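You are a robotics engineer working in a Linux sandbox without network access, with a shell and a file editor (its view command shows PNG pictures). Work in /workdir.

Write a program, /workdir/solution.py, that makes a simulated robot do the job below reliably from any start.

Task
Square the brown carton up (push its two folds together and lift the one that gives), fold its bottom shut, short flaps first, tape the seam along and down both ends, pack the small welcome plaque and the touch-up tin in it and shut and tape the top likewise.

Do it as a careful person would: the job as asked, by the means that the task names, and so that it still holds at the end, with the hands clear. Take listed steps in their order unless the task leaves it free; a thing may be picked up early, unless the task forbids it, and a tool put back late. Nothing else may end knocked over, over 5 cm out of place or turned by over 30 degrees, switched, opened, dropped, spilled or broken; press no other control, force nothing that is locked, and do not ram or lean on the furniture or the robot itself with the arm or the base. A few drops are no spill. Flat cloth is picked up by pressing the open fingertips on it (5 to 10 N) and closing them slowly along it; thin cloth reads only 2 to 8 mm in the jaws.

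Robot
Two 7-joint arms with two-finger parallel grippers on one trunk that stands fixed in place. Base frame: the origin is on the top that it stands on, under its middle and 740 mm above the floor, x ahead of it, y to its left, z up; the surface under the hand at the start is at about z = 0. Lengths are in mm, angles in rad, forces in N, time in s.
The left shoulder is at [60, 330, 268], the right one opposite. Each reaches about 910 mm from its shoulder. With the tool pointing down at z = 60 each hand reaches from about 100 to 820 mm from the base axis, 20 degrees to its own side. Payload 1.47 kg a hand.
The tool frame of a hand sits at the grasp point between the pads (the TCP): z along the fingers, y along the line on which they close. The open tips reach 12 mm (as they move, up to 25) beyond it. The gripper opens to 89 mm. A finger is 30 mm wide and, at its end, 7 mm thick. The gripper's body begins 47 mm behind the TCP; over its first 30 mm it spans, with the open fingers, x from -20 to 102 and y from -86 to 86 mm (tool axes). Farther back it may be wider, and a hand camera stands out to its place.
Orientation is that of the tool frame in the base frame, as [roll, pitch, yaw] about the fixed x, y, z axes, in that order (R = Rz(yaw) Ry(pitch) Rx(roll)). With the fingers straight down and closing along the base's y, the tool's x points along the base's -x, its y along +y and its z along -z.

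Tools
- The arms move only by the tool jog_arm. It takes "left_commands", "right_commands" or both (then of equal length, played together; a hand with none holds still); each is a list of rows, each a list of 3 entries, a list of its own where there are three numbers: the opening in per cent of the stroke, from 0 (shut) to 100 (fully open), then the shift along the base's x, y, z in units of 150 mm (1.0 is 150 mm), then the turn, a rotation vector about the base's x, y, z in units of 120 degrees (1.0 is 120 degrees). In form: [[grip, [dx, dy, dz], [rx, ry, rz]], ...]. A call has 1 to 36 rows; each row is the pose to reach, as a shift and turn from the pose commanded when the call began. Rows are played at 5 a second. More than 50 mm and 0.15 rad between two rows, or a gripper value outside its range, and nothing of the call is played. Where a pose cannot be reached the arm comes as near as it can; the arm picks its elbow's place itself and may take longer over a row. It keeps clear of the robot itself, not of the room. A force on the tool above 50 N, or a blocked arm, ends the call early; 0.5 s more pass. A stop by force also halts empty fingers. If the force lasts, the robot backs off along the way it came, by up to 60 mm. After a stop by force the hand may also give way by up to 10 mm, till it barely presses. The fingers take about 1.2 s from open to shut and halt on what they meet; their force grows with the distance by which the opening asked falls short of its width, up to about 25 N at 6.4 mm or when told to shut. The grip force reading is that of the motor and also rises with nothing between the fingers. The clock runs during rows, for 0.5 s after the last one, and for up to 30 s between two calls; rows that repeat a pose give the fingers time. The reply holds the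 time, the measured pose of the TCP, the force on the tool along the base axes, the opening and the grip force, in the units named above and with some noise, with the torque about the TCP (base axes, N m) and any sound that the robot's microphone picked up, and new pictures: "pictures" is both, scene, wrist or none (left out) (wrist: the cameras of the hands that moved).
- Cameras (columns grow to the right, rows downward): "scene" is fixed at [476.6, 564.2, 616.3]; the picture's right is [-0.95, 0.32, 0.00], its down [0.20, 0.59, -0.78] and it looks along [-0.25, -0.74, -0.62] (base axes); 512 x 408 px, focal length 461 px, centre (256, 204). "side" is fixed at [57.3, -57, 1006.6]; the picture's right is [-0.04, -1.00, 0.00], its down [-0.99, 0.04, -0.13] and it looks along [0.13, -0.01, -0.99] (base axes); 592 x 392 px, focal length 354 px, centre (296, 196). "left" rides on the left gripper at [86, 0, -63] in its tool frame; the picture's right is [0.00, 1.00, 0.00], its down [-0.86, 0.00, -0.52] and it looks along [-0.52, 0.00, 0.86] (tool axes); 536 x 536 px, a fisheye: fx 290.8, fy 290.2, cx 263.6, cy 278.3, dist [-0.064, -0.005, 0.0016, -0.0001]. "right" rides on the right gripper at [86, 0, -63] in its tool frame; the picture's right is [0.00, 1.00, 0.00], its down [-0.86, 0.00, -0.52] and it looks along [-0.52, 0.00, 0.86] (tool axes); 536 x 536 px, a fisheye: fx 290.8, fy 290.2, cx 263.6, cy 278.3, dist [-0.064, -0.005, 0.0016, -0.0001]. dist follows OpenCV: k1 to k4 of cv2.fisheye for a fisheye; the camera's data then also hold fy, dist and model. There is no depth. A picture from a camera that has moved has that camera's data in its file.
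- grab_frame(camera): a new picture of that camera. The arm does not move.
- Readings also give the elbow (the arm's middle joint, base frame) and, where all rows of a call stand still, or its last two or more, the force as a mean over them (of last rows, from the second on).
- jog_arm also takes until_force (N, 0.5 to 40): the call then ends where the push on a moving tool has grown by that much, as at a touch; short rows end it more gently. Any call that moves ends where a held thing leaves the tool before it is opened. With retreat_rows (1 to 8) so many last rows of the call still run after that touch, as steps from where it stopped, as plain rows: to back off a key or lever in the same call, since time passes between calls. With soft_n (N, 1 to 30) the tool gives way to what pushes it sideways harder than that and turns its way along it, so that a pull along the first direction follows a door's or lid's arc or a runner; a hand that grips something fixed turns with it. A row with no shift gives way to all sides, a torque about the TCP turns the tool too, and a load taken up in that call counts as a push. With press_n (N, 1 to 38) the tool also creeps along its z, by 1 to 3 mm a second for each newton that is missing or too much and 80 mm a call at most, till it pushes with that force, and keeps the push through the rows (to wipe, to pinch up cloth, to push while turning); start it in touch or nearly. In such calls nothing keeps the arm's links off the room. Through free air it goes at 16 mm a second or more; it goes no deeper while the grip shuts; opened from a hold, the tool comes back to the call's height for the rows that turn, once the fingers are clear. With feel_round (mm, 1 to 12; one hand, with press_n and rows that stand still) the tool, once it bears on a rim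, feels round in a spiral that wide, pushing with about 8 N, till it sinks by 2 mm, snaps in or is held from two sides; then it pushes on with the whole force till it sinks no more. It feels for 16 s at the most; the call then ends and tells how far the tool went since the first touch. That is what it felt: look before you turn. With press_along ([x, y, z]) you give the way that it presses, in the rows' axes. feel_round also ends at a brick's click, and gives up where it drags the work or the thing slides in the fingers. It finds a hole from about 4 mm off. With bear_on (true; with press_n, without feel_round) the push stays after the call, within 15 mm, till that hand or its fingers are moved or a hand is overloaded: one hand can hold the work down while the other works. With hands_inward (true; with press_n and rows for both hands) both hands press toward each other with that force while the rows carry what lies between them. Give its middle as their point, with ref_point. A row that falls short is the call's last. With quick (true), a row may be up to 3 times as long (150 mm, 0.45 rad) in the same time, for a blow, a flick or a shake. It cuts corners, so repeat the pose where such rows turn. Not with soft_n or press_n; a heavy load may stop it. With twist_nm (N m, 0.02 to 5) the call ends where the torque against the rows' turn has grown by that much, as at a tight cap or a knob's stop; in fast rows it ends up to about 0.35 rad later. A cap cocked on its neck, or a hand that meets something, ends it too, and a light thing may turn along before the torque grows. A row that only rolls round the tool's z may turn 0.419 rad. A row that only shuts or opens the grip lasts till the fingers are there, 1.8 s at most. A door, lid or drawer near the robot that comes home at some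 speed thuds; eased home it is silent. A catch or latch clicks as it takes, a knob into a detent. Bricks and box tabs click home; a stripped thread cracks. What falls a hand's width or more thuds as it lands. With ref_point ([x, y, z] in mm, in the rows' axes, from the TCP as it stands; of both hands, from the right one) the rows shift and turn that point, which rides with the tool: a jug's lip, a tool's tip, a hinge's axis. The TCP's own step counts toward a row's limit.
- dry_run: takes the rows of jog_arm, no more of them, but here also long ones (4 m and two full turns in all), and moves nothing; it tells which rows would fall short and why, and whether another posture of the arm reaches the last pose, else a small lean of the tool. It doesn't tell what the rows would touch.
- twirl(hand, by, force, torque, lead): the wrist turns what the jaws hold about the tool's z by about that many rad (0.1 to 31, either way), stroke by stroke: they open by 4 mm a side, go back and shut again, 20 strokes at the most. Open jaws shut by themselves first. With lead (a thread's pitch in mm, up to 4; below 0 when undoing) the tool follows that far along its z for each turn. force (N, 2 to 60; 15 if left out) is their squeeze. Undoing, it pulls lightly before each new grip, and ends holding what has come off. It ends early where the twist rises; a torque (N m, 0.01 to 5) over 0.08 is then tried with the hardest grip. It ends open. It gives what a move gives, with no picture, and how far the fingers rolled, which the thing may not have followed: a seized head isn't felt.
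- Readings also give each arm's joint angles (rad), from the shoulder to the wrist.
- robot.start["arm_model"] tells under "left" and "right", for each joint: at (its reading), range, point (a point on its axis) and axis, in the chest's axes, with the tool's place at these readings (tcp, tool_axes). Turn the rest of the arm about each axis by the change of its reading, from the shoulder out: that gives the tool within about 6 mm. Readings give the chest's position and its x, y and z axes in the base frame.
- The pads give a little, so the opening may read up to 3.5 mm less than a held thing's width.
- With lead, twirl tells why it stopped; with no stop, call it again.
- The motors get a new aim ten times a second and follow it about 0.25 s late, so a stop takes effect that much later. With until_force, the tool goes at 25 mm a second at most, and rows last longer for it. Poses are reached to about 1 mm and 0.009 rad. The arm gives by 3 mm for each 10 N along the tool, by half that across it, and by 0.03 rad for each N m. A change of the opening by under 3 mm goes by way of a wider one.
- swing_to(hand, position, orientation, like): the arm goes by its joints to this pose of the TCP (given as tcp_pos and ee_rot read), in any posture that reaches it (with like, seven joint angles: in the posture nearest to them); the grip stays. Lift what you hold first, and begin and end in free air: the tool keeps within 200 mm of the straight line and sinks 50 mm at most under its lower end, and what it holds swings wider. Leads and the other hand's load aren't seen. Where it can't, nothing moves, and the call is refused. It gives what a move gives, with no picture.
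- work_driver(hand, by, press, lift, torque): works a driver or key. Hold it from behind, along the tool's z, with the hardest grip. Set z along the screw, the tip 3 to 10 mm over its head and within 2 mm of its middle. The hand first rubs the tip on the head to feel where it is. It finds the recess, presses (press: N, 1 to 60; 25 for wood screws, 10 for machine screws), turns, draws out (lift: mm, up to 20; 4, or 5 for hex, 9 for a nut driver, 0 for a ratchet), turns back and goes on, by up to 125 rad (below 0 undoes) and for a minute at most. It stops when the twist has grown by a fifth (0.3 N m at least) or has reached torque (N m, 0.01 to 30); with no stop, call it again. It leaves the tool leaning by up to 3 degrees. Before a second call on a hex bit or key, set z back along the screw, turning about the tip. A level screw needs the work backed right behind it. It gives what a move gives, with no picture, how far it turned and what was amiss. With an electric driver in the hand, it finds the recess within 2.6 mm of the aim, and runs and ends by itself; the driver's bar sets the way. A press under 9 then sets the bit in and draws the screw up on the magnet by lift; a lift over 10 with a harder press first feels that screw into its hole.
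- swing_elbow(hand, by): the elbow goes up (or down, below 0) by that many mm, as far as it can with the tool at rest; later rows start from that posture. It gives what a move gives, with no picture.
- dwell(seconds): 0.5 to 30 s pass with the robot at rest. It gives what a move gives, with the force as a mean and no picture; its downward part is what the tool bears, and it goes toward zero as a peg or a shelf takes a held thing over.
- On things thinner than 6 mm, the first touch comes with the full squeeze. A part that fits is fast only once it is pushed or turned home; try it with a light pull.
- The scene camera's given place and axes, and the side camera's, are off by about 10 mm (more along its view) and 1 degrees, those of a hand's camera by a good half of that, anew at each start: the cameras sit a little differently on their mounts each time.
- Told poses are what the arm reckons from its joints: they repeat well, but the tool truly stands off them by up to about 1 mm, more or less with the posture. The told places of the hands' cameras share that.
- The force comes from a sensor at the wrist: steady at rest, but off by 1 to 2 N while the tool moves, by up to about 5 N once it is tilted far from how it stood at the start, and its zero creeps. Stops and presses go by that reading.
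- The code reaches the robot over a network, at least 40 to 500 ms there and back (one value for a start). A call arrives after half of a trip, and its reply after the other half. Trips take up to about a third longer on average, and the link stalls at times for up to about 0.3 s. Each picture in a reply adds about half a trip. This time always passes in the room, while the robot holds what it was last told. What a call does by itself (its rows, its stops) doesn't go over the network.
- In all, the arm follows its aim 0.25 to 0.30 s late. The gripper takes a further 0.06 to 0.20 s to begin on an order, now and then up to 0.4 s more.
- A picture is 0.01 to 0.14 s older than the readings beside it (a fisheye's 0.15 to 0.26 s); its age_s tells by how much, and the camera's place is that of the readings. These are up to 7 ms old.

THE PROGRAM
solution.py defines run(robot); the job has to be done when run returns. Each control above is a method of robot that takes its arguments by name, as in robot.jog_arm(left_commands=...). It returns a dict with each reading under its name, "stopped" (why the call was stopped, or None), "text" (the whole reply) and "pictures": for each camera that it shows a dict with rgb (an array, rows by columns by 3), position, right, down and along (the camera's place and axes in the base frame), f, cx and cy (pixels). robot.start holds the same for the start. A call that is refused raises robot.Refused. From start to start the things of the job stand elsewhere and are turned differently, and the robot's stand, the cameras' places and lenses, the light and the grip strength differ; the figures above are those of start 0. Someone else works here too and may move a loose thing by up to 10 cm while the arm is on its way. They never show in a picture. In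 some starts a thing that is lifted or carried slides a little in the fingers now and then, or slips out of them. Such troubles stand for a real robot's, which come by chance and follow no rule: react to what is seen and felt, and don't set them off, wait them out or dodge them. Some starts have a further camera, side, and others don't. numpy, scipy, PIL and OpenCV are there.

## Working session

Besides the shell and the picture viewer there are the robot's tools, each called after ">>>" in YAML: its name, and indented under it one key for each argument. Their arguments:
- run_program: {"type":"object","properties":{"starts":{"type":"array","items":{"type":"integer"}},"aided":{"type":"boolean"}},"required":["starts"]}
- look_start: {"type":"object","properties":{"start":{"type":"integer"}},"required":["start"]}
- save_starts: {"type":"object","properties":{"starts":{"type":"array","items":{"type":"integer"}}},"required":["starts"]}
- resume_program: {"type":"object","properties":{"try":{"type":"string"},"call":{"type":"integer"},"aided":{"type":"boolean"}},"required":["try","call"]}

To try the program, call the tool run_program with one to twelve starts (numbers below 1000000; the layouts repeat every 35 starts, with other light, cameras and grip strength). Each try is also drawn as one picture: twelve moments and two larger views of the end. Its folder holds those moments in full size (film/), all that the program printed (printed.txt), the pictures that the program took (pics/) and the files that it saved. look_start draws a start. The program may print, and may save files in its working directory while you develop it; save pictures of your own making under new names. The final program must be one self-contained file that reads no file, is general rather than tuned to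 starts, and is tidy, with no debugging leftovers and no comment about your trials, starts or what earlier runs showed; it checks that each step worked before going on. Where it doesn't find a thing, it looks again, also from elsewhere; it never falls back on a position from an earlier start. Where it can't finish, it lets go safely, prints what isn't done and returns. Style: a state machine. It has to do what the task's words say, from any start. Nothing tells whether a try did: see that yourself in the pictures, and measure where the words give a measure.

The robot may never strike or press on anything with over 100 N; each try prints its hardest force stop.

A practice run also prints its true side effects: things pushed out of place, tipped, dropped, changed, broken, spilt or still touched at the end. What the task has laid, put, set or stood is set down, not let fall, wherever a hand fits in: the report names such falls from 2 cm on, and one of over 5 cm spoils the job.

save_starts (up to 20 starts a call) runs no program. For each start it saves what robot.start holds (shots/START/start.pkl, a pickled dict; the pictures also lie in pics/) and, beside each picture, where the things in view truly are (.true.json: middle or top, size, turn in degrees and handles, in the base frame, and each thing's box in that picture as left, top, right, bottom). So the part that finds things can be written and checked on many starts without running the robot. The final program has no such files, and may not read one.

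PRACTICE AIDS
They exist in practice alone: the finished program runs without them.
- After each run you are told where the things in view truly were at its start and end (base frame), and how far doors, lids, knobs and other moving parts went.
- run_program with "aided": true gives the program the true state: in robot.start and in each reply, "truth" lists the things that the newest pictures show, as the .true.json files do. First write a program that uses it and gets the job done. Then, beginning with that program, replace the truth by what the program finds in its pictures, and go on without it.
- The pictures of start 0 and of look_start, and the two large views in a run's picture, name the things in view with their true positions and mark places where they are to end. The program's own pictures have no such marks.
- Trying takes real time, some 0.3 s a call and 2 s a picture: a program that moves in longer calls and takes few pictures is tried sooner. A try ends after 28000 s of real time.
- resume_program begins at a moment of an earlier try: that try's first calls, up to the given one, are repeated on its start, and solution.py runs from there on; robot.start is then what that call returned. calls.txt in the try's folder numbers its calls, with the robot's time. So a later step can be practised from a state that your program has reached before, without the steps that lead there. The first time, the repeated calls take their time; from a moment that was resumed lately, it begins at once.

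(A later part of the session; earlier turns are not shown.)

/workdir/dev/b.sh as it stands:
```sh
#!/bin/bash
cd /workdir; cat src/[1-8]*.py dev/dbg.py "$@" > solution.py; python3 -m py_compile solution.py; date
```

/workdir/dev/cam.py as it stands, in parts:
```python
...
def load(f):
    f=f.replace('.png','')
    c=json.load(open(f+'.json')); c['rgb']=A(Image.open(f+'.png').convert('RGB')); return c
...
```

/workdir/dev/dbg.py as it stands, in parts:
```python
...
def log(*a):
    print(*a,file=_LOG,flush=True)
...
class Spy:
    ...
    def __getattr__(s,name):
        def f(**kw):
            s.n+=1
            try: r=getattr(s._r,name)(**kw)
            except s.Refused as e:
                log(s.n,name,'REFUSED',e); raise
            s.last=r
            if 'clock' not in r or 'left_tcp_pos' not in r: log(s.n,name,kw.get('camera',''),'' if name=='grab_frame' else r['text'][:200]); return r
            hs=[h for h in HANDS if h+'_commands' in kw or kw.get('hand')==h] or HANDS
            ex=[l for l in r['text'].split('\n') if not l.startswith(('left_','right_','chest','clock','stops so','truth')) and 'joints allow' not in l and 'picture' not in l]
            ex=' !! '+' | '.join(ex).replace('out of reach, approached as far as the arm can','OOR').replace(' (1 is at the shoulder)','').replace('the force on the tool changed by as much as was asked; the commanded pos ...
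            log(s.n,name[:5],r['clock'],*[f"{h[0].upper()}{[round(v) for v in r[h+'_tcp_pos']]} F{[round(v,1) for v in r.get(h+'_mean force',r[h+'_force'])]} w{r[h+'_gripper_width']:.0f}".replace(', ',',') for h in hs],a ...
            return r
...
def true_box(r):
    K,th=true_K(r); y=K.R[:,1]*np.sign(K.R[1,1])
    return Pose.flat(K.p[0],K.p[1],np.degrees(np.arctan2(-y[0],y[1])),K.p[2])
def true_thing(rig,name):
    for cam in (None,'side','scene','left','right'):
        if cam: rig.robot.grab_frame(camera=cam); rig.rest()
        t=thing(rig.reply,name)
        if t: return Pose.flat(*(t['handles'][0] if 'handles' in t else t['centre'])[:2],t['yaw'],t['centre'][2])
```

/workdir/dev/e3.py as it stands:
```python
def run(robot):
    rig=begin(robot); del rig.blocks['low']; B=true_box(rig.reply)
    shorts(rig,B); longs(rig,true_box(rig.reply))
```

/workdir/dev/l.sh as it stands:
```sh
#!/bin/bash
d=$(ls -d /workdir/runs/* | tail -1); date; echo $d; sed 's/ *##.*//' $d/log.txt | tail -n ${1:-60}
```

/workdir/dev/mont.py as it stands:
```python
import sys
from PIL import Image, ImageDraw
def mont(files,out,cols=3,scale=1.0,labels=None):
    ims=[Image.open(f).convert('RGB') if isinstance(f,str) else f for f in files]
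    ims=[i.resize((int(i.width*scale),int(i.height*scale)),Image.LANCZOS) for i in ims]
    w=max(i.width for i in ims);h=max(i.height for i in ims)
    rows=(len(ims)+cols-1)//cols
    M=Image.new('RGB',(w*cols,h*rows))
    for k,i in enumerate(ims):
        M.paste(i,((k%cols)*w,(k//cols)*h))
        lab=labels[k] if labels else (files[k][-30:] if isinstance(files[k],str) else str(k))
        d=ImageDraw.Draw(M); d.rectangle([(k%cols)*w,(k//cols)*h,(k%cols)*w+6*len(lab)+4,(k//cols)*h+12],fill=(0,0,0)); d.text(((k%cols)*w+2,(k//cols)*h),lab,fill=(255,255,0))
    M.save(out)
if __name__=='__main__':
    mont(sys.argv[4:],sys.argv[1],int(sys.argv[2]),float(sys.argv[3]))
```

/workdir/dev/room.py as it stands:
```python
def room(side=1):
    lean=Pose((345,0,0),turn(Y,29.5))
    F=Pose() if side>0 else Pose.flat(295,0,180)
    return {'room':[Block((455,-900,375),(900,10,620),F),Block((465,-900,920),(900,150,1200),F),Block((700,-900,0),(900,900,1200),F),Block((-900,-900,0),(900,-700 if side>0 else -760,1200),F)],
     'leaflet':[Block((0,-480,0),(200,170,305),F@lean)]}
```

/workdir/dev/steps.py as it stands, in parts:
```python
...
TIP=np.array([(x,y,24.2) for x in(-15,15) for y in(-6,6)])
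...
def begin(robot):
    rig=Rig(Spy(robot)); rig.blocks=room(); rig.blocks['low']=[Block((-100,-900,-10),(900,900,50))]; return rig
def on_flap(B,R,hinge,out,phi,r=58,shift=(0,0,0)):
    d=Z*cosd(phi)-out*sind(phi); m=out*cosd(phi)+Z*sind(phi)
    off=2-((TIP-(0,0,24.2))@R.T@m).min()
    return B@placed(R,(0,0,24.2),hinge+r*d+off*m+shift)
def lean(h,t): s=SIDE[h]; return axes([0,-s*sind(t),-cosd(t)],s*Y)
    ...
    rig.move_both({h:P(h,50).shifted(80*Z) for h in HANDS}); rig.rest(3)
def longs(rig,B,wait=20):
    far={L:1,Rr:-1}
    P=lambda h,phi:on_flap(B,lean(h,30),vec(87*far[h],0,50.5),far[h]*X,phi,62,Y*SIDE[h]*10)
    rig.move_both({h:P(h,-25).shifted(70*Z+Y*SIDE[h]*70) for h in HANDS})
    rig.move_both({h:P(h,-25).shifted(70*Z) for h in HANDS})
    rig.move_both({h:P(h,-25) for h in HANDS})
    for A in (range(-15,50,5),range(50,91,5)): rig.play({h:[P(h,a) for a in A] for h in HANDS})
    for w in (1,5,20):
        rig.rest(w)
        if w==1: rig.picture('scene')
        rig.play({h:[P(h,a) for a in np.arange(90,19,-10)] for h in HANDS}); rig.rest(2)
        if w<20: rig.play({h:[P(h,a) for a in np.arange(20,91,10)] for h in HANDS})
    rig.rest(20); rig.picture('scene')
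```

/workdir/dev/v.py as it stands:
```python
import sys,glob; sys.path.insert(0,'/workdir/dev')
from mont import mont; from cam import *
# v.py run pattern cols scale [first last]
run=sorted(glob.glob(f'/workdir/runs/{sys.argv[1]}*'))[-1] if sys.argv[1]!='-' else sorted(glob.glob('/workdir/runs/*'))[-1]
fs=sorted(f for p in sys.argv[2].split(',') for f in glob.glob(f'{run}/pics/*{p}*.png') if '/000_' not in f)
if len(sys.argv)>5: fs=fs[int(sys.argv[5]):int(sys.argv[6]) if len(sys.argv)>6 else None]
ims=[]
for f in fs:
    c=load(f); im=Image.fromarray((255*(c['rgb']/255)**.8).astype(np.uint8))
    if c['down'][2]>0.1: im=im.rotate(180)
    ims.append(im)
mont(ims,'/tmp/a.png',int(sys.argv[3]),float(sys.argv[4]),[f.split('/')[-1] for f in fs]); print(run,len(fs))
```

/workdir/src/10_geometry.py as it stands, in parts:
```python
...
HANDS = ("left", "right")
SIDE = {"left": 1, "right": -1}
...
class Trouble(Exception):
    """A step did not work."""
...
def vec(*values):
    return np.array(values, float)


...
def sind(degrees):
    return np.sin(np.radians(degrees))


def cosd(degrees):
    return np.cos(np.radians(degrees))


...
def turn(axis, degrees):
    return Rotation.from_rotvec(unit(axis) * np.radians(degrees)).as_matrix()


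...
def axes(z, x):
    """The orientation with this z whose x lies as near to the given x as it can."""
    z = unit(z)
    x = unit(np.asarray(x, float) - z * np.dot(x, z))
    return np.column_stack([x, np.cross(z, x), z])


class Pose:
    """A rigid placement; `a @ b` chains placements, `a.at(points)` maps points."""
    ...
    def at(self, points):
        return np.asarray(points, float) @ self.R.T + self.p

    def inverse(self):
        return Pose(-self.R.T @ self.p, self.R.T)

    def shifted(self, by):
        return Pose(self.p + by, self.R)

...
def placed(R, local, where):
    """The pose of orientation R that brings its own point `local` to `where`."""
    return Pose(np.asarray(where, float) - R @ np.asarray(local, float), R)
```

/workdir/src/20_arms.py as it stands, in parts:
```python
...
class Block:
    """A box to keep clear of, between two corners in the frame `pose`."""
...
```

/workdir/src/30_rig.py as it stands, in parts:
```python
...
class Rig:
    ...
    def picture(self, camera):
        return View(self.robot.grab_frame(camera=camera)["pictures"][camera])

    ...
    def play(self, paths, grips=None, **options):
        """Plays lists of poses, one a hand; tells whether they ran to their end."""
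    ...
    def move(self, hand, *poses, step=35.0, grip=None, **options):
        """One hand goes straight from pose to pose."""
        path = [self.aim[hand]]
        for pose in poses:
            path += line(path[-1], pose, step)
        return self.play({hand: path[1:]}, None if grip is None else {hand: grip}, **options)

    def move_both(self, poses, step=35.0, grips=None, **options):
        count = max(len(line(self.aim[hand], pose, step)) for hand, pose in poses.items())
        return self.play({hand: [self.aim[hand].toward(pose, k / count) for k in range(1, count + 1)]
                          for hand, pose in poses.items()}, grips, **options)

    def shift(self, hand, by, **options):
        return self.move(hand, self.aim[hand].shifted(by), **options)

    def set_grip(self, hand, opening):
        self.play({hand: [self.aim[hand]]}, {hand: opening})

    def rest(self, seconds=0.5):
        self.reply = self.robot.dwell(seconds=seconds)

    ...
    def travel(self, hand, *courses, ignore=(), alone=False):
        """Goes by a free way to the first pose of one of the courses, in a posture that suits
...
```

```bash
cd /workdir && dev/l.sh 100| grep . | grep -v 'swing '; python3 dev/v.py - scene 2 0.8 -3
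```

```text
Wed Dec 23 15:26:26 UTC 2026
/workdir/runs/022_start5
1 jog_a 1.4 L[462,-26,300] F[0.1,0.0,-0.0] w73 W=2  K[148,-222,7] p-0 r0 y0
10 jog_a 21.9 L[4,170,30] F[0.1,0.1,0.6] w73 W=2  K[148,-222,7] p-0 r0 y0
11 jog_a 24.1 L[3,170,31] F[-0.2,0.0,0.9] w52 W=2  K[148,-222,7] p-0 r0 y0
12 jog_a 26.4 L[3,170,110] F[-0.3,-0.1,-0.5] w52 W=2  K[148,-222,7] p-0 r0 y0
21 jog_a 45.8 L[491,256,30] F[-0.4,0.4,1.1] w52 W=2  K[148,-222,7] p0 r0 y-0
22 jog_a 48.0 L[493,255,30] F[-0.3,-0.0,0.7] w73 W=2  K[148,-222,7] p0 r0 y-0
23 jog_a 49.5 L[492,255,110] F[0.2,-0.1,0.7] w73 W=2  K[148,-222,7] p0 r-0 y0
24 jog_a 50.6 L[493,255,110] F[-0.0,-0.3,0.4] w73 W=2  K[148,-222,7] p0 r-0 y0
27 jog_a 56.2 L[141,87,36] F[-0.4,0.0,0.0] w73 W=2  K[148,-222,7] p0 r0 y-0
28 jog_a 58.5 L[141,87,36] F[-0.3,-0.2,0.4] w50 W=2  K[148,-222,7] p0 r0 y-0
29 jog_a 60.0 L[140,87,117] F[0.1,-0.1,-0.3] w50 W=2  K[148,-222,7] p0 r0 y-0
31 jog_a 64.5 L[411,268,36] F[-0.5,0.0,-0.7] w50 W=2  K[148,-222,7] p0 r0 y-0
32 jog_a 66.2 L[410,268,36] F[-0.4,-0.1,0.1] w72 W=2  K[148,-222,7] p0 r0 y-0
33 jog_a 67.7 L[410,267,116] F[-0.5,-0.3,0.6] w72 W=2  K[148,-222,7] p0 r0 y-0
34 jog_a 69.9 L[410,267,116] F[-0.5,-0.1,0.6] w0 R[396,-400,339] F[-0.3,0.4,-0.0] w0 W=2  K[148,-222,7] p0 r0 y-0
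39 swing_to REFUSED it found no way there; nothing moved
45 jog_a 90.2 L[188,-45,46] F[-0.4,-0.3,0.1] w0 R[195,-228,51] F[0.1,0.4,0.4] w0 W=2  K[148,-222,7] p0 r0 y-0
46 jog_a 91.9 L[188,-45,34] F[-1.5,2.0,13.7] w0 R[196,-229,39] F[-2.4,0.6,19.6] w0 W=2  K[148,-222,6] p0 r-0 y-0
47 jog_a 97.1 L[258,108,34] F[-3.3,-4.8,17.1] w0 R[264,-75,39] F[-3.3,-8.7,18.4] w0 W=2  K[216,-69,7] p0 r-0 y-0
48 jog_a 98.6 L[258,112,107] F[-0.4,-0.2,-0.2] w0 R[265,-72,107] F[0.3,0.1,-0.1] w0 W=2  K[216,-67,7] p0 r0 y-0
49 jog_a 100.9 L[258,112,107] F[-0.4,-0.1,-0.3] w0 R[265,-72,106] F[0.1,0.2,0.0] w88 W=2  K[216,-67,7] p0 r0 y-0
57 jog_a 124.8 L[221,167,34] F[-0.7,-0.3,0.2] w0 R[207,-250,41] F[0.3,0.2,0.5] w88 W=2  K[216,-67,7] p0 r0 y-0
58 jog_a 126.5 L[222,167,26] F[-1.1,-0.3,6.1] w0 R[207,-251,30] F[-1.6,-1.7,4.4] w89 W=2  K[216,-67,7] p0 r0 y-0
z -0.23606536248438914 -1.3281414122095483
59 jog_a 127.6 L[221,167,26] F[-0.1,-0.3,-0.2] w0 R[206,-251,38] F[-0.1,0.1,-0.2] w88 W=2  K[216,-67,7] p0 r0 y-0
60 jog_a 129.2 L[221,155,26] F[-0.5,0.0,-0.1] w0 R[207,-235,38] F[0.2,0.3,-0.1] w88 W=2  K[216,-67,7] p0 r0 y-0
61 jog_a 132.1 L[220,162,26] F[-0.3,14.7,3.2] w0 R[209,-224,54] F[0.3,-14.6,1.6] w89 W=8  K[217,-58,15] p0 r0 y-0
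62 jog_a 134.4 L[221,158,26] F[-0.8,6.7,0.5] w0 R[208,-216,103] F[-0.3,-6.4,0.7] w89 W=25  K[217,-57,39] p-0 r-0 y-0
63 jog_a 140.9 L[218,164,30] F[-0.2,0.6,-1.8] w0 R[207,-27,198] F[-0.3,-0.3,2.9] w89 W=108  K[217,36,95] p0 r4 y-0
64 jog_a 142.6 L[219,169,30] F[-0.1,2.2,-1.6] w0 R[207,-18,196] F[-1.4,-1.6,4.2] w89 W=109  K[217,39,88] p0 r2 y-0
65 jog_a 144.8 L[219,335,89] F[-0.4,-0.2,-0.4] w0 W=108  K[217,40,85] p-0 r0 y-0
66 jog_a 147.9 R[207,57,153] F[-0.3,-2.1,4.4] w90 W=135  K[218,81,64] p0 r-0 y-1
67 jog_a 152.0 R[206,-127,261] F[-0.4,0.3,0.1] w88 W=75  K[216,-1,86] p-0 r-0 y-1
68 grab_frame scene 
69 jog_a 154.4 L[219,335,89] F[-0.3,-0.4,-0.3] w44 R[206,-127,261] F[-0.3,0.1,-0.0] w45 W=75  K[216,-2,86] p-0 r-0 y-1
74 jog_a 166.2 L[224,149,90] F[0.8,9.2,-0.7] w45 R[218,-151,91] F[-1.2,-7.9,3.0] w45 W=87  K[216,0,89] p0 r0 y-1
75 jog_a 168.1 L[237,160,179] F[-0.3,8.1,-1.1] w45 R[236,-140,179] F[-0.2,-8.3,-0.5] w45 W=90  K[232,10,176] p0 r0 y-0
76 jog_a 172.2 L[250,150,165] F[-0.6,7.8,-1.4] w45 R[250,-150,165] F[0.0,-7.8,-0.3] w45 W=90  K[247,0,170] p90 r-0 y-0
77 grab_frame scene 
78 jog_a 174.6 L[250,150,132] F[-0.7,7.7,-1.4] w45 R[250,-150,132] F[0.0,-7.2,0.0] w45 W=90  K[247,0,137] p90 r-0 y-0
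79 jog_a 176.7 L[250,175,133] F[-0.3,-0.6,-0.7] w44 R[249,-175,133] F[-0.3,0.5,0.4] w45 W=90  K[246,0,137] p90 r0 y-0
80 grab_frame scene 
/workdir/runs/022_start5 3
```

```bash
cd /workdir && sed -i "s/log(s.n,name,'REFUSED',e); raise/log(s.n,name,'REFUSED',e,'##',kw.get('hand'),kw.get('like')); s.n-=1; raise/" dev/dbg.py && cat > dev/l.py <<'EOF'
import sys,glob,re,os,time
# l.py [run] [first] [last]
a=sys.argv[1:]; run=sorted(glob.glob('/workdir/runs/'+(a[0] if a and a[0]!='-' else '')+'*'))[-1]
if not a:
    if os.path.exists('/tmp/last') and open('/tmp/last').read()==run: print('no new run'); sys.exit()
    open('/tmp/last','w').write(run)
lines=open(run+'/log.txt').read().split('\n')
total=len(open(run+'/calls.txt').readlines()) if os.path.exists(run+'/calls.txt') else 0
ns=[int(l.split()[0]) for l in lines if re.match(r'\d+ ',l) and 'REFUSED' not in l]; off=total-max(ns+[0])
print(time.strftime('%H:%M'),run.split('/')[-1],'calls',total)
lo,hi=(int(a[1]) if len(a)>1 else 0),(int(a[2]) if len(a)>2 else 10**6)
if lo<0: lo+=total
prev=None; n=off; sw=0
for l in lines:
    l=re.sub(r' *##.*','',l)
    if not l: continue
    m=re.match(r'(\d+) (.*)',l)
    if m: n=int(m[1])+off; l=f'{n} {m[2]}'
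    if not lo<=n<=hi: continue
    l=l.replace('jog_a ','').replace('-0 ','0 ').replace(' p0','').replace(' r0','').replace('grab_frame','pic')
    l=re.sub(r' F\[([^\]]*)\]',lambda m:m[0] if max(abs(float(v)) for v in m[1].split(','))>1.5 else '',l)
    k=re.search(r'W=.*? y-?\d+',l); same=False
    if k:
        kk=k[0].replace('y-0','y0')
        if kk==prev: l=l.replace(k[0],''); same=True
        prev=kk
    if ' swing ' in l and (same or not k) and '!!' not in l: continue
    print(re.sub(' +',' ',l).replace(' w0',''))
EOF
dev/b.sh dev/room.py dev/steps.py dev/e3.py
```

```text
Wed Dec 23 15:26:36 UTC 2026
```

>>> resume_program:
  try: "022_start5"
  call: 79
  aided: true

```text
start 5: the program ran to its end; ended at 282 s after 31 calls; force stops 7, the hardest at 73 N; side effects: carton back bottom is still touched; carton front bottom is still touched; picture: runs/023_start5/film.png
truly, at the start (base frame, mm): brown carton middle [148.0, -137.0, 2.0], turned -90.0 degrees; small welcome plaque middle [69.0, 184.0, 10.0], turned -168.0 degrees; brown carton inside top [103.0, -137.0, 89.0], turned -90.0 degrees; touch-up tin middle [134.0, 91.0, 23.0], turned 104.0 degrees; carton leaflet middle [488.0, -222.0, 133.0], turned -90.0 degrees; brown carton back top flap middle [242.0, -307.0, 12.0], turned to 0.0 degrees (shut 90.0, open 0.0); brown carton left top flap middle [238.0, -102.0, 9.0], turned to 0.0 degrees (shut 90.0, open 0.0); brown carton front top flap middle [242.0, -137.0, 2.0], turned to 0.0 degrees (shut 90.0, open 0.0); red tape gun middle [168.0, -582.0, 29.0], turned 0.0 degrees; brown carton back wall middle [148.0, -307.0, 12.0], turned to 178.0 degrees (shut 90.0, open 0.0); brown carton left wall middle [148.0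, -102.0, 9.0], turned to 2.0 degrees (shut 90.0, open 0.0)
truly, at the end (base frame, mm): brown carton middle [164.0, 10.0, 137.0], turned -85.0 degrees; small welcome plaque middle [558.0, 256.0, 10.0], turned 180.0 degrees; brown carton inside top [251.0, 17.0, 181.0], turned -85.0 degrees; touch-up tin middle [410.0, 275.0, 23.0], turned 45.0 degrees; brown carton front bottom flap middle [169.0, 10.0, 230.0], turned to 7.0 degrees (shut 90.0, open 0.0); brown carton back bottom flap middle [330.0, 23.0, 230.0], turned to 9.3 degrees (shut 90.0, open 0.0); brown carton left bottom flap middle [244.0, 97.0, 196.0], turned to 73.2 degrees (shut 90.0, open 0.0); brown carton right bottom flap middle [258.0, -62.0, 193.0], turned to 77.9 degrees (shut 90.0, open 0.0); brown carton back wall middle [338.0, 24.0, 137.0], turned to 90.4 degrees (shut 90.0, open 0.0); brown carton right wall middle [262.0, -105.0, 137.0], turned to 89.6 degrees (shut 90.0, open 0.0); brown carton left wall middle [240.0, 138.0, 137.0], turned to 89.6 degrees (shut 90.0, open 0.0); brown carton front top flap middle [165.0, 10.0, 43.0], turned to 0.6 degrees (shut 90.0, open 0.0); brown carton back top flap middle [339.0, 24.0, 43.0], turned to -1.0 degrees (shut 90.0, open 0.0); brown carton right top flap middle [262.0, -104.0, 47.0], turned to 0.0 degrees (shut 90.0, open 0.0); brown carton left top flap middle [241.0, 138.0, 47.0], turned to 0.0 degrees (shut 90.0, open 0.0); carton leaflet middle [488.0, -222.0, 133.0], turned -90.0 degrees
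truly, parts that move: brown carton back top flap turns from 90 (shut) to 0 (open) degrees: 0 at the start, -1.2 to 0.2 on the way, -1 at the end; brown carton left top flap turns from 90 (shut) to 0 (open) degrees: 0 at the start, 0 to 0 on the way, 0 at the end; brown carton front top flap turns from 90 (shut) to 0 (open) degrees: 0 at the start, 0 to 3 on the way, 0.6 at the end; brown carton back wall turns from 90 (shut) to 0 (open) degrees: 178 at the start, 45 to 178 on the way, 90.4 at the end; brown carton left wall turns from 90 (shut) to 0 (open) degrees: 2 at the start, 2 to 135 on the way, 89.6 at the end; brown carton left bottom flap turns from 90 (shut) to 0 (open) degrees: 0 at the start, 0 to 122.7 on the way, 73.2 at the end; brown carton front bottom flap turns from 90 (shut) to 0 (open) degrees: 0 at the start, 0 to 7.2 on the way, 7 at the end; brown carton back bottom flap turns from 90 (shut) to 0 (open) degrees: 0 at the start, 0 to 9.3 on the way, 9.3 at the end
```

```bash
cd /workdir && python3 dev/l.py; python3 dev/v.py - scene 3 0.8 -3
```

```text
15:30 023_start5 calls 110
80 178.3 L[250,176,133] R[249,-175,133] W=90 K[247,0,137] p90 y0
85 187.8 L[247,169,252] R[247,-168,252] 
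86 194.7 L[247,74,182] F[0.7,-0.7,3.8] R[248,-73,183] F[-1.1,1.3,4.6] W=88 lB=122 rB=132 K[246,8,136] p90 y-0
87 dwell 198.5 L[247,74,182] F[0.5,-0.7,3.3] R[248,-73,183] F[0.1,1.1,4.2] W=88 lB=123 rB=133 K[246,8,136] p90 y-0
88 pic scene 
89 201.7 L[247,90,250] R[247,-89,250] W=88 lB=72 rB=78 K[246,8,137] p90 y-0
90 203.4 L[247,90,331] R[247,-89,330] 
91 dwell 207.2 L[247,90,330] R[247,-89,330] 
92 208.8 L[369,99,330] R[122,-83,329] 
93 210.1 L[369,28,330] R[123,-14,330] 
94 212.2 L[369,29,260] R[123,-13,260] 
95 215.1 L[338,42,277] F[3.5,0.8,-0.4] R[158,-15,270] F[-3.9,-1.1,-0.1] W=90 bB=8 fB=7 lB=72 rB=78 K[254,14,140] p87 y2 !! stopped in row 11 (right hand): the force on the tool passed its limit at 60 N (the readings are from after the stop); the commanded pose is now the measured one
96 216.3 L[338,48,277] F[3.1,1.1,-0.6] R[159,-14,270] F[-3.8,-1.3,0.7] W=90 bB=8 fB=7 lB=72 rB=78 K[255,17,140] p88 y5 !! stopped in row 3 (right hand): the force on the tool passed its limit at 65 N (the readings are from after the stop); the commanded pose is now the measured one
97 dwell 218.1 L[339,48,277] F[3.7,0.6,-0.8] R[160,-14,270] F[-4.0,-0.6,0.6] W=90 bB=8 fB=7 lB=72 rB=78 K[255,17,140] p88 y4
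98 pic scene 
99 219.9 L[339,54,270] F[4.2,1.3,-0.5] R[163,-13,268] F[-3.8,-1.3,-0.1] W=90 bB=9 fB=6 lB=72 K[252,20,137] p90 y6 !! stopped in row 3 (right hand): the force on the tool passed its limit at 73 N (the readings are from after the stop); the commanded pose is now the measured one
100 dwell 222.7 L[340,54,270] F[4.1,1.2,-0.4] R[162,-13,268] F[-4.5,-1.5,-0.1] W=90 bB=9 fB=6 lB=72 K[252,21,137] p90 y6
101 224.1 L[339,42,279] F[3.5,1.4,-0.3] R[158,-14,267] F[-3.7,-0.8,-0.4] W=90 bB=8 fB=7 lB=72 K[256,14,141] p87 y3 !! stopped in row 3 (left hand): the force on the tool passed its limit at 69 N (the readings are from after the stop); the commanded pose is now the measured one
102 dwell 229.9 L[339,42,279] F[3.3,0.8,-0.8] R[158,-15,267] F[-3.9,-0.7,0.0] W=90 bB=8 fB=7 lB=73 K[256,14,141] p87 y3
103 231.2 L[337,49,271] F[3.5,0.5,0.1] R[159,-14,266] F[-3.9,-1.3,0.8] W=90 bB=9 fB=6 lB=73 fT=3 K[250,18,137] p90 y5 !! stopped in row 3 (right hand): the force on the tool passed its limit at 58 N (the readings are from after the stop); the commanded pose is now the measured one
104 dwell 234.0 L[337,49,271] F[3.1,0.9,-0.3] R[159,-14,266] F[-3.5,-1.1,1.4] W=90 bB=9 fB=6 lB=73 K[251,18,137] p90 y5
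105 235.4 L[339,42,279] F[4.1,0.9,-0.5] R[159,-14,266] F[-5.0,-1.3,0.5] W=90 bB=9 fB=7 lB=73 K[256,14,141] p87 y3 !! stopped in row 3 (right hand): the force on the tool passed its limit at 70 N (the readings are from after the stop); the commanded pose is now the measured one
106 dwell 256.2 L[339,42,279] F[4.0,0.8,-0.7] R[159,-14,266] F[-5.0,-1.0,0.7] W=90 bB=9 fB=7 lB=73 K[257,14,141] p87 y3
107 257.4 L[338,48,270] F[4.4,1.1,-0.8] R[160,-14,265] F[-5.5,-1.6,1.5] W=90 bB=9 fB=7 lB=73 K[251,17,137] p90 y5 !! stopped in row 3 (right hand): the force on the tool passed its limit at 66 N (the readings are from after the stop); the commanded pose is now the measured one
108 dwell 260.3 L[338,48,270] F[4.6,1.4,-0.9] R[160,-14,265] F[-5.5,-1.7,1.6] 
109 dwell 281.2 L[338,48,270] F[4.5,1.4,-0.8] R[160,-14,265] F[-5.1,-1.6,1.6] 
110 pic scene 
/workdir/runs/023_start5 3
```

```bash
cd /workdir && cat > dev/e3.py <<'EOF'
def run(robot):
    rig=begin(robot); del rig.blocks['low']; B=true_box(rig.reply)
    P=lambda h,phi:on_flap(B,lean(h,np.interp(phi,(120,150),(15,6))),vec(0,122*SIDE[h],46.5),SIDE[h]*Y,phi)
    rig.move_both({h:P(h,50) for h in HANDS})
    for deep,wait in ((125,.5),(125,.5),(125,25),(140,.5),(150,.5),(160,.5)):
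        B=true_box(rig.reply)
        rig.play({h:[P(h,a) for a in np.arange(50,121,10)] for h in HANDS})
        ok=rig.play({h:[P(h,a) for a in np.arange(120,deep+1,2.5)] for h in HANDS},until_force=12); rig.rest(wait)
        rig.play({h:[P(h,a) for a in np.arange(deep if ok else 130,49,-10)] for h in HANDS})
        if not ok: break
EOF
dev/b.sh dev/room.py dev/steps.py dev/e3.py
```

```text
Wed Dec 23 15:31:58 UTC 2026
```

>>> resume_program:
  try: "023_start5"
  call: 91
  aided: true

```text
start 5: the program ran to its end; ended at 288 s after 25 calls; force stops 0; side effects: none; picture: runs/024_start5/film.png
truly, at the start (base frame, mm): brown carton middle [148.0, -137.0, 2.0], turned -90.0 degrees; small welcome plaque middle [69.0, 184.0, 10.0], turned -168.0 degrees; brown carton inside top [103.0, -137.0, 89.0], turned -90.0 degrees; touch-up tin middle [134.0, 91.0, 23.0], turned 104.0 degrees; carton leaflet middle [488.0, -222.0, 133.0], turned -90.0 degrees; brown carton back top flap middle [242.0, -307.0, 12.0], turned to 0.0 degrees (shut 90.0, open 0.0); brown carton left top flap middle [238.0, -102.0, 9.0], turned to 0.0 degrees (shut 90.0, open 0.0); brown carton front top flap middle [242.0, -137.0, 2.0], turned to 0.0 degrees (shut 90.0, open 0.0); red tape gun middle [168.0, -582.0, 29.0], turned 0.0 degrees; brown carton back wall middle [148.0, -307.0, 12.0], turned to 178.0 degrees (shut 90.0, open 0.0); brown carton left wall middle [148.0, -102.0, 9.0], turned to 2.0 degrees (shut 90.0, open 0.0)
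truly, at the end (base frame, mm): brown carton middle [159.0, 12.0, 137.0], turned -91.0 degrees; small welcome plaque middle [558.0, 256.0, 10.0], turned 180.0 degrees; brown carton inside top [245.0, 11.0, 181.0], turned -91.0 degrees; touch-up tin middle [410.0, 275.0, 23.0], turned 45.0 degrees; brown carton left bottom flap middle [245.0, 87.0, 179.0], turned to 96.0 degrees (shut 90.0, open 0.0); brown carton right bottom flap middle [246.0, -71.0, 179.0], turned to 96.1 degrees (shut 90.0, open 0.0); brown carton left wall middle [247.0, 130.0, 137.0], turned to 87.7 degrees (shut 90.0, open 0.0); brown carton right wall middle [244.0, -114.0, 137.0], turned to 87.7 degrees (shut 90.0, open 0.0); brown carton front bottom flap middle [159.0, 12.0, 230.0], turned to 0.0 degrees (shut 90.0, open 0.0); brown carton back bottom flap middle [332.0, 4.0, 230.0], turned to -0.1 degrees (shut 90.0, open 0.0); brown carton back wall middle [332.0, 4.0, 137.0], turned to 92.3 degrees (shut 90.0, open 0.0); brown carton left top flap middle [247.0, 130.0, 47.0], turned to -0.0 degrees (shut 90.0, open 0.0); brown carton right top flap middle [244.0, -114.0, 47.0], turned to 0.0 degrees (shut 90.0, open 0.0); brown carton front top flap middle [159.0, 12.0, 43.0], turned to 0.9 degrees (shut 90.0, open 0.0); brown carton back top flap middle [332.0, 4.0, 43.0], turned to 0.3 degrees (shut 90.0, open 0.0); carton leaflet middle [488.0, -222.0, 133.0], turned -90.0 degrees
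truly, parts that move: brown carton back top flap turns from 90 (shut) to 0 (open) degrees: 0 at the start, -0.1 to 0.4 on the way, 0.3 at the end; brown carton left top flap turns from 90 (shut) to 0 (open) degrees: 0 at the start, 0 to 0 on the way, -0 at the end; brown carton front top flap turns from 90 (shut) to 0 (open) degrees: 0 at the start, 0 to 1.2 on the way, 0.9 at the end; brown carton back wall turns from 90 (shut) to 0 (open) degrees: 178 at the start, 90.4 to 178 on the way, 92.3 at the end; brown carton left wall turns from 90 (shut) to 0 (open) degrees: 2 at the start, 2 to 89.6 on the way, 87.7 at the end; brown carton right wall turns from 90 (shut) to 0 (open) degrees: 89.6 at the start, 87.7 to 89.6 on the way, 87.7 at the end; brown carton right top flap turns from 90 (shut) to 0 (open) degrees: 0 at the start, 0 to 0 on the way, 0 at the end; brown carton right bottom flap turns from 90 (shut) to 0 (open) degrees: -0 at the start, -0 to 159 on the way, 96.1 at the end
```

```bash
cd /workdir && python3 dev/l.py
```

```text
15:34 024_start5 calls 116
92 208.7 L[247,96,250] R[245,-81,250] W=88 lB=72 rB=78 K[246,8,137] p90 y-0
93 211.1 L[247,79,190] F[0.7,-0.2,3.9] R[246,-64,190] F[0.6,0.1,2.9] W=88 lB=118 rB=119 K[246,8,136] p90 y-0
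94 212.6 L[247,80,185] F[-0.3,-0.4,3.5] R[246,-64,186] F[-0.5,0.6,3.2] W=88 lB=124 rB=123 K[246,8,136] p90 y-0
95 dwell 213.9 L[247,80,185] F[-0.1,-0.3,3.6] R[246,-64,186] F[-0.1,0.5,3.1] W=88 lB=124 rB=124 K[246,8,136] p90 y-0
96 216.4 L[247,93,246] R[245,-77,246] W=88 lB=73 rB=78 K[246,8,137] p90 y-0
97 218.9 L[247,80,190] F[0.0,-0.1,3.7] R[246,-64,190] F[-0.1,0.3,3.3] W=88 lB=119 rB=119 K[246,8,136] p90 y-0
98 220.4 L[246,80,185] F[0.1,-0.6,3.9] R[245,-64,186] F[0.2,0.2,3.2] W=88 lB=124 rB=124 K[246,8,136] p90 y-0
99 dwell 221.7 L[246,80,185] F[0.2,-0.5,3.9] R[245,-64,185] F[0.3,0.7,3.1] 
100 224.2 L[246,93,246] R[246,-77,246] W=88 lB=74 rB=78 K[246,8,137] p90 y-0
101 226.7 L[247,80,190] F[-0.2,-0.3,3.7] R[246,-64,190] F[0.6,0.3,2.6] W=88 lB=119 rB=119 K[246,8,136] p90 y-0
102 228.1 L[247,80,186] F[0.1,-0.7,3.8] R[245,-64,186] F[0.3,0.6,3.1] W=88 lB=123 rB=124 K[246,8,136] p90 y-0
103 dwell 254.0 L[247,80,186] F[-0.1,-0.9,3.6] R[245,-64,185] F[0.1,0.7,3.1] 
104 256.4 L[246,93,246] R[246,-77,246] W=88 lB=74 rB=78 K[246,8,137] p90 y-0
105 258.9 L[246,79,190] F[0.1,-0.1,3.7] R[245,-63,190] F[0.4,0.4,3.0] W=88 lB=119 rB=118 K[246,8,136] p90 y-0
106 261.6 L[246,84,173] F[0.6,-2.0,2.9] R[245,-68,173] F[-0.4,1.5,3.3] W=88 lB=139 rB=138 K[246,8,136] p90 y-0
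107 dwell 262.9 L[246,84,173] F[1.1,-2.5,2.6] R[245,-68,173] F[-0.1,1.6,3.5] 
108 265.8 L[246,97,250] R[245,-81,251] W=88 lB=81 rB=82 K[246,8,137] p90 y-0
109 268.3 L[246,79,189] F[0.1,0.2,3.0] R[245,-64,190] F[0.0,0.2,3.0] W=88 lB=119 rB=119 K[245,8,136] p90 y-0
110 271.8 L[246,89,166] F[0.8,-1.7,3.1] R[245,-73,166] F[-0.1,1.7,3.1] W=88 lB=148 rB=149 K[246,8,136] p90 y-0
111 dwell 273.1 L[246,89,166] F[0.5,-1.9,3.1] R[245,-73,166] F[-0.2,1.6,2.8] 
112 276.2 L[246,97,250] R[246,-81,250] W=88 lB=93 rB=93 K[246,8,137] p90 y-0
113 278.7 L[246,79,189] F[-0.3,-0.3,2.6] R[246,-64,190] F[-0.1,0.2,3.0] W=88 lB=119 rB=119 K[246,8,136] p90 y-0
114 282.9 L[245,96,159] F[-0.2,-2.4,2.5] R[246,-81,159] F[0.5,1.9,2.2] W=88 lB=159 rB=159 K[246,8,136] p90 y-0
115 dwell 284.3 L[245,96,159] F[-0.6,-1.7,2.1] R[246,-81,159] F[0.6,2.1,2.0] 
116 287.6 L[246,97,250] R[246,-81,251] W=88 lB=96 rB=96 K[246,8,137] p90 y-1
```

```bash
cd /workdir && ls runs/00[3-9]*/pics/*right.png | tr '\n' ' ' | sed 's/runs\///g; s/_start[0-9]*\/pics//g'; cat dev/e2.py | head -40; python3 dev/v.py 004 right 4 0.6
```

```text
003/000_right.png 003/003_right.png 003/006_right.png 003/009_right.png 003/011_right.png 003/014_right.png 003/016_right.png 003/019_right.png 003/021_right.png 003/023_right.png 004/000_right.png 004/006_right.png 004/010_right.png 005/011_right.png 005/018_right.png 008/000_right.png 009/000_right.png def run(robot):
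    b=Bot(robot); h='right'; b.grip[h]=0; be=np.radians(45)
    def rest(t): b.play({h:[(*b.cmd[h],0)]*3}); show(b,t)
    b.move('left',b.cmd['left'][0]+[0,0,-4]); show(b,'L','left')
    b.move(h,b.cmd[h][0]+[0,0,10]); b.move(h,b.cmd[h][0]+[0,60,0],step=20);  b.move(h,b.cmd[h][0]+[0,0,-10],step=5); rest('a')
    for k in range(2):
        b.move(h,b.cmd[h][0]+[0,0,-2]); rest('press')
    for k in range(6):
        p,R=b.cmd[h]; b.play({h:[(p+[0,-4*j,0],R,0) for j in (1,2,3)]}); show(b,'drag')
    rest('dragged'); robot.grab_frame(camera='left')
    for k in range(3):
        p,R=b.cmd[h]; b.play({h:[(p+[0,0,4*j],R,0) for j in (1,2,3)]}); show(b,'lift')
    print(thing(robot.grab_frame(camera='left'),'red tape gun'))
/workdir/runs/004_start0 2
```

View /tmp/a.png

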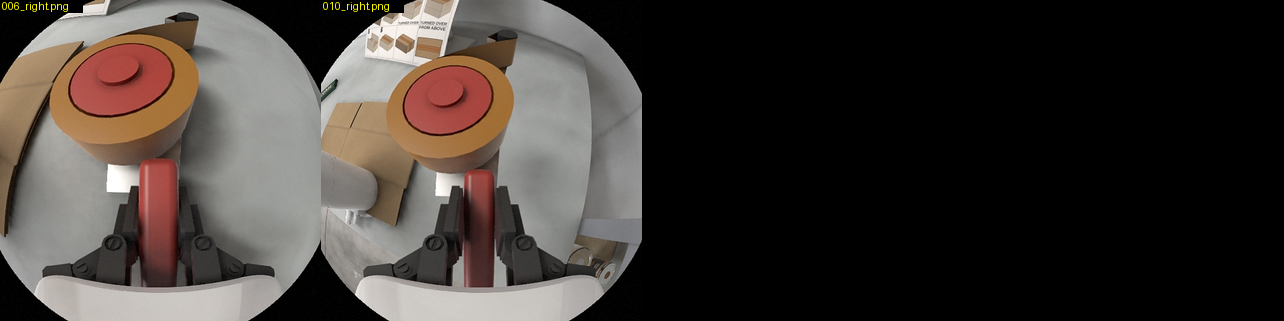

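```bash
cd /workdir && python3 dev/v.py 003 right 5 0.55
```

```text
/workdir/runs/003_start0 9
```

View /tmp/a.png

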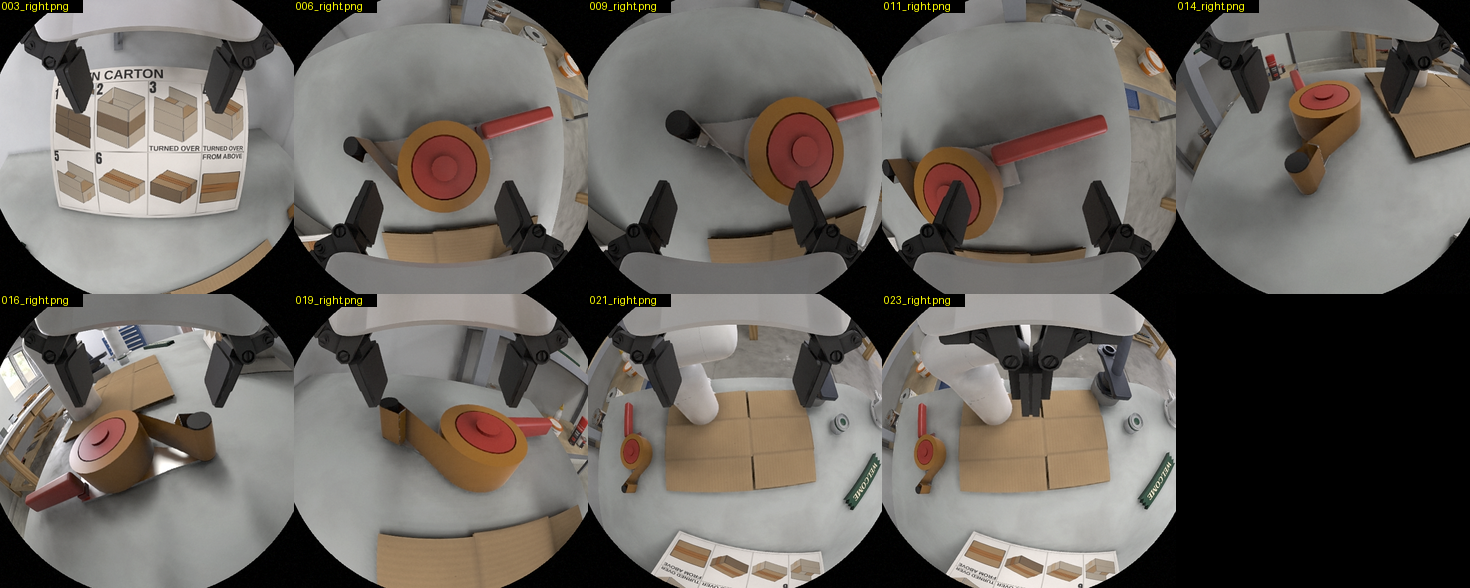

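```bash
cd /workdir && python3 - <<'EOF'
s=open('dev/steps.py').read()
s=s[:s.index('def longs(')]+'''OPEN=np.array([(x,y,12) for x in(-15,15) for y in(-51,51)])
def on_long(B,R,tips,side,phi,r,y=0):
    out=side*X; d=Z*cosd(phi)-out*sind(phi); m=out*cosd(phi)+Z*sind(phi); c=tips.mean(0)
    return B@placed(R,c,vec(87*side,y,50.5)+r*d+(2-((tips-c)@R.T@m).min())*m)
def longs(rig,B):
    RH=axes(-Z,-X); H=lambda x,z:B@placed(RH,(0,0,12),(x,0,z))
    RF=turn(Y,28)@axes(-Z,-Y); F=lambda phi,y=0,r=52:on_long(B,RF,TIP,1,phi,r,y)
    N=lambda phi:on_long(B,RH,OPEN,-1,phi,np.interp(phi,(0,60),(42,48)))
    rig.blocks['box']=[Block((-89,-124,-140),(89,124,137),B)]
    rig.travel(Rr,[F(-15,-170).shifted(60*Z),F(-15,-170),F(-15),F(90),F(90,-70,45)],ignore=['box'],alone=True)
    rig.set_grip(L,100); rig.travel(L,[H(-45,170),H(-45,40),H(-45,170),N(-20).shifted(70*Z),N(-20),N(90)],ignore=['box'],alone=True)
    rig.move(L,H(-45,85)); rig.move(L,H(-45,44),step=8); rig.picture('scene')
    rig.move(Rr,F(-15,-170),F(-15))
    if not rig.move(Rr,*[F(a) for a in range(-10,61,5)],until_force=15): raise Trouble('jam')
    rig.move(Rr,F(70),F(80),F(88)); rig.move(Rr,F(88,-70,45)); rig.shift(Rr,-4*Z,step=2)
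    rig.move(L,H(-45,170),N(-20).shifted(70*Z),N(-20))
    if not rig.move(L,*[N(a) for a in range(-10,61,5)],until_force=15): raise Trouble('jam')
    rig.move(L,N(70),N(80),N(85),N(90)); rig.picture('scene')
    rig.move(L,N(60),N(40),N(40).shifted(60*Z),N(40).shifted((40,120,60))); rig.move(Rr,F(60,-70,45),F(40,-70,45),F(40,-200,45).shifted(70*Z)); rig.picture('scene')
GRIP=Pose((30,0,2),axes([sind(45),0,-cosd(45)],[1,0,1]))
GUN=np.array([(-45,0,0,18),(-10,0,0,18),(55,0,0,18),(112,27,0,44),(146,27,0,44),(129,44,0,44),(129,10,0,44),(195,-15,0,32),(232,-28,0,30)],float)
ROLLER=vec(235,-32,0)
def take_gun(rig):
    G=true_thing(rig,'red tape gun'); rig.set_grip(Rr,60); T=G@GRIP
    rig.travel(Rr,[T.shifted(90*Z),T]); rig.move(Rr,T,step=20); rig.set_grip(Rr,0); rig.shift(Rr,120*Z,step=15)
    armed(rig); log('gun',G.p,G.yaw)
def armed(rig): rig.grip[Rr]=0; rig.load[Rr]=np.column_stack([GRIP.inverse().at(GUN[:,:3]),GUN[:,3]])
def gun(B,y,z,g,x=0):
    u=Y*cosd(g)-Z*sind(g)
    return B@placed(axes(X,u),ROLLER,(x,y,z))@GRIP
'''
open('dev/steps.py','w').write(s)
EOF
cat > dev/e3.py <<'EOF'
def run(robot):
    rig=begin(robot); del rig.blocks['low']; B=true_box(rig.reply); rig.blocks['room'][0]=Block((480,-900,395),(900,-10,620))
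    longs(rig,B); B=true_box(rig.reply)
    take_gun(rig)
    H=lambda z,y=100:B@placed(axes([0,-sind(30),-cosd(30)],-Y),(-15,0,12),(0,y,z))
    rig.travel(L,[H(140),H(50)],ignore=['box']); rig.move(L,H(100)); rig.move(L,H(49),step=6)
    rig.travel(Rr,[gun(B,20,180,70),gun(B,20,65,70),gun(B,-136,65,45),gun(B,-136,-30,45),gun(B,-136,-30,70)],ignore=['box'])
    rig.move(Rr,gun(B,20,75,70)); rig.picture('right'); rig.picture('scene'); rig.picture('left')
EOF
dev/b.sh dev/room.py dev/steps.py dev/e3.py
```

```text
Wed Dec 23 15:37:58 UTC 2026
```

>>> resume_program:
  try: "023_start5"
  call: 91
  aided: true

```text
start 5: the program crashed; ended at 207 s after 0 calls; force stops 0; side effects: none; picture: runs/025_start5/film.png
truly, at the start (base frame, mm): brown carton middle [148.0, -137.0, 2.0], turned -90.0 degrees; small welcome plaque middle [69.0, 184.0, 10.0], turned -168.0 degrees; brown carton inside top [103.0, -137.0, 89.0], turned -90.0 degrees; touch-up tin middle [134.0, 91.0, 23.0], turned 104.0 degrees; carton leaflet middle [488.0, -222.0, 133.0], turned -90.0 degrees; brown carton back top flap middle [242.0, -307.0, 12.0], turned to 0.0 degrees (shut 90.0, open 0.0); brown carton left top flap middle [238.0, -102.0, 9.0], turned to 0.0 degrees (shut 90.0, open 0.0); brown carton front top flap middle [242.0, -137.0, 2.0], turned to 0.0 degrees (shut 90.0, open 0.0); red tape gun middle [168.0, -582.0, 29.0], turned 0.0 degrees; brown carton back wall middle [148.0, -307.0, 12.0], turned to 178.0 degrees (shut 90.0, open 0.0); brown carton left wall middle [148.0, -102.0, 9.0], turned to 2.0 degrees (shut 90.0, open 0.0)
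truly, at the end (base frame, mm): brown carton middle [159.0, 12.0, 137.0], turned -90.0 degrees; small welcome plaque middle [558.0, 256.0, 10.0], turned 180.0 degrees; brown carton inside top [246.0, 11.0, 181.0], turned -90.0 degrees; touch-up tin middle [410.0, 275.0, 23.0], turned 45.0 degrees; brown carton left bottom flap middle [245.0, 89.0, 197.0], turned to 71.7 degrees (shut 90.0, open 0.0); brown carton right bottom flap middle [247.0, -72.0, 192.0], turned to 78.0 degrees (shut 90.0, open 0.0); brown carton front bottom flap middle [160.0, 12.0, 230.0], turned to 0.2 degrees (shut 90.0, open 0.0); brown carton back bottom flap middle [333.0, 4.0, 230.0], turned to 0.0 degrees (shut 90.0, open 0.0); brown carton right wall middle [246.0, -114.0, 137.0], turned to 87.8 degrees (shut 90.0, open 0.0); brown carton left wall middle [247.0, 130.0, 137.0], turned to 87.8 degrees (shut 90.0, open 0.0); brown carton back wall middle [333.0, 4.0, 137.0], turned to 92.2 degrees (shut 90.0, open 0.0); brown carton right top flap middle [245.0, -114.0, 47.0], turned to 0.0 degrees (shut 90.0, open 0.0); brown carton left top flap middle [247.0, 130.0, 47.0], turned to 0.0 degrees (shut 90.0, open 0.0); brown carton front top flap middle [160.0, 12.0, 43.0], turned to 0.8 degrees (shut 90.0, open 0.0); brown carton back top flap middle [333.0, 4.0, 43.0], turned to 0.2 degrees (shut 90.0, open 0.0); carton leaflet middle [488.0, -222.0, 133.0], turned -90.0 degrees
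truly, parts that move: brown carton back top flap turns from 90 (shut) to 0 (open) degrees: 0 at the start, 0 to 0.2 on the way, 0.2 at the end; brown carton left top flap turns from 90 (shut) to 0 (open) degrees: 0 at the start, 0 to 0 on the way, 0 at the end; brown carton front top flap turns from 90 (shut) to 0 (open) degrees: 0 at the start, 0 to 0.8 on the way, 0.8 at the end; brown carton back wall turns from 90 (shut) to 0 (open) degrees: 178 at the start, 92.2 to 178 on the way, 92.2 at the end; brown carton left wall turns from 90 (shut) to 0 (open) degrees: 2 at the start, 2 to 87.8 on the way, 87.8 at the end; brown carton left bottom flap turns from 90 (shut) to 0 (open) degrees: 71.7 at the start, 71.7 to 71.7 on the way, 71.7 at the end; brown carton right bottom flap turns from 90 (shut) to 0 (open) degrees: 78 at the start, 78 to 78 on the way, 78 at the end; brown carton front bottom flap turns from 90 (shut) to 0 (open) degrees: 0.2 at the start, 0.2 to 0.2 on the way, 0.2 at the end
Traceback (most recent call last):
  File "solution.py", line 634, in run
    longs(rig,B); B=true_box(rig.reply)
    ~~~~~^^^^^^^
  File "solution.py", line 611, in longs
    rig.travel(Rr,[F(-15,-170).shifted(60*Z),F(-15,-170),F(-15),F(90),F(90,-70,45)],ignore=['box'],alone=True)
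    ~~~~~~~~~~^^^^^^^^^^^^^^^^^^^^^^^^^^^^^^^^^^^^^^^^^^^^^^^^^^^^^^^^^^^^^^^^^^^^^^^^^^^^^^^^^^^^^^^^^^^^^^^^
  File "solution.py", line 426, in travel
    raise Trouble(f"the {hand} arm finds no way to {courses[0][0].p.round()}")
<run_path>.Trouble: the right arm finds no way to [ 364. -163.  317.]
```

```bash
cd /workdir && python3 dev/l.py; python3 dev/v.py - scene,left,right 3 0.8 -6
```

```text
15:38 025_start5 calls 91Traceback (most recent call last):
  File "/workdir/dev/v.py", line 12, in <module>
    mont(ims,'/tmp/a.png',int(sys.argv[3]),float(sys.argv[4]),[f.split('/')[-1] for f in fs]); print(run,len(fs))
    ~~~~^^^^^^^^^^^^^^^^^^^^^^^^^^^^^^^^^^^^^^^^^^^^^^^^^^^^^^^^^^^^^^^^^^^^^^^^^^^^^^^^^^^^^
  File "/workdir/dev/mont.py", line 6, in mont
    w=max(i.width for i in ims);h=max(i.height for i in ims)
ValueError: max() iterable argument is empty
```

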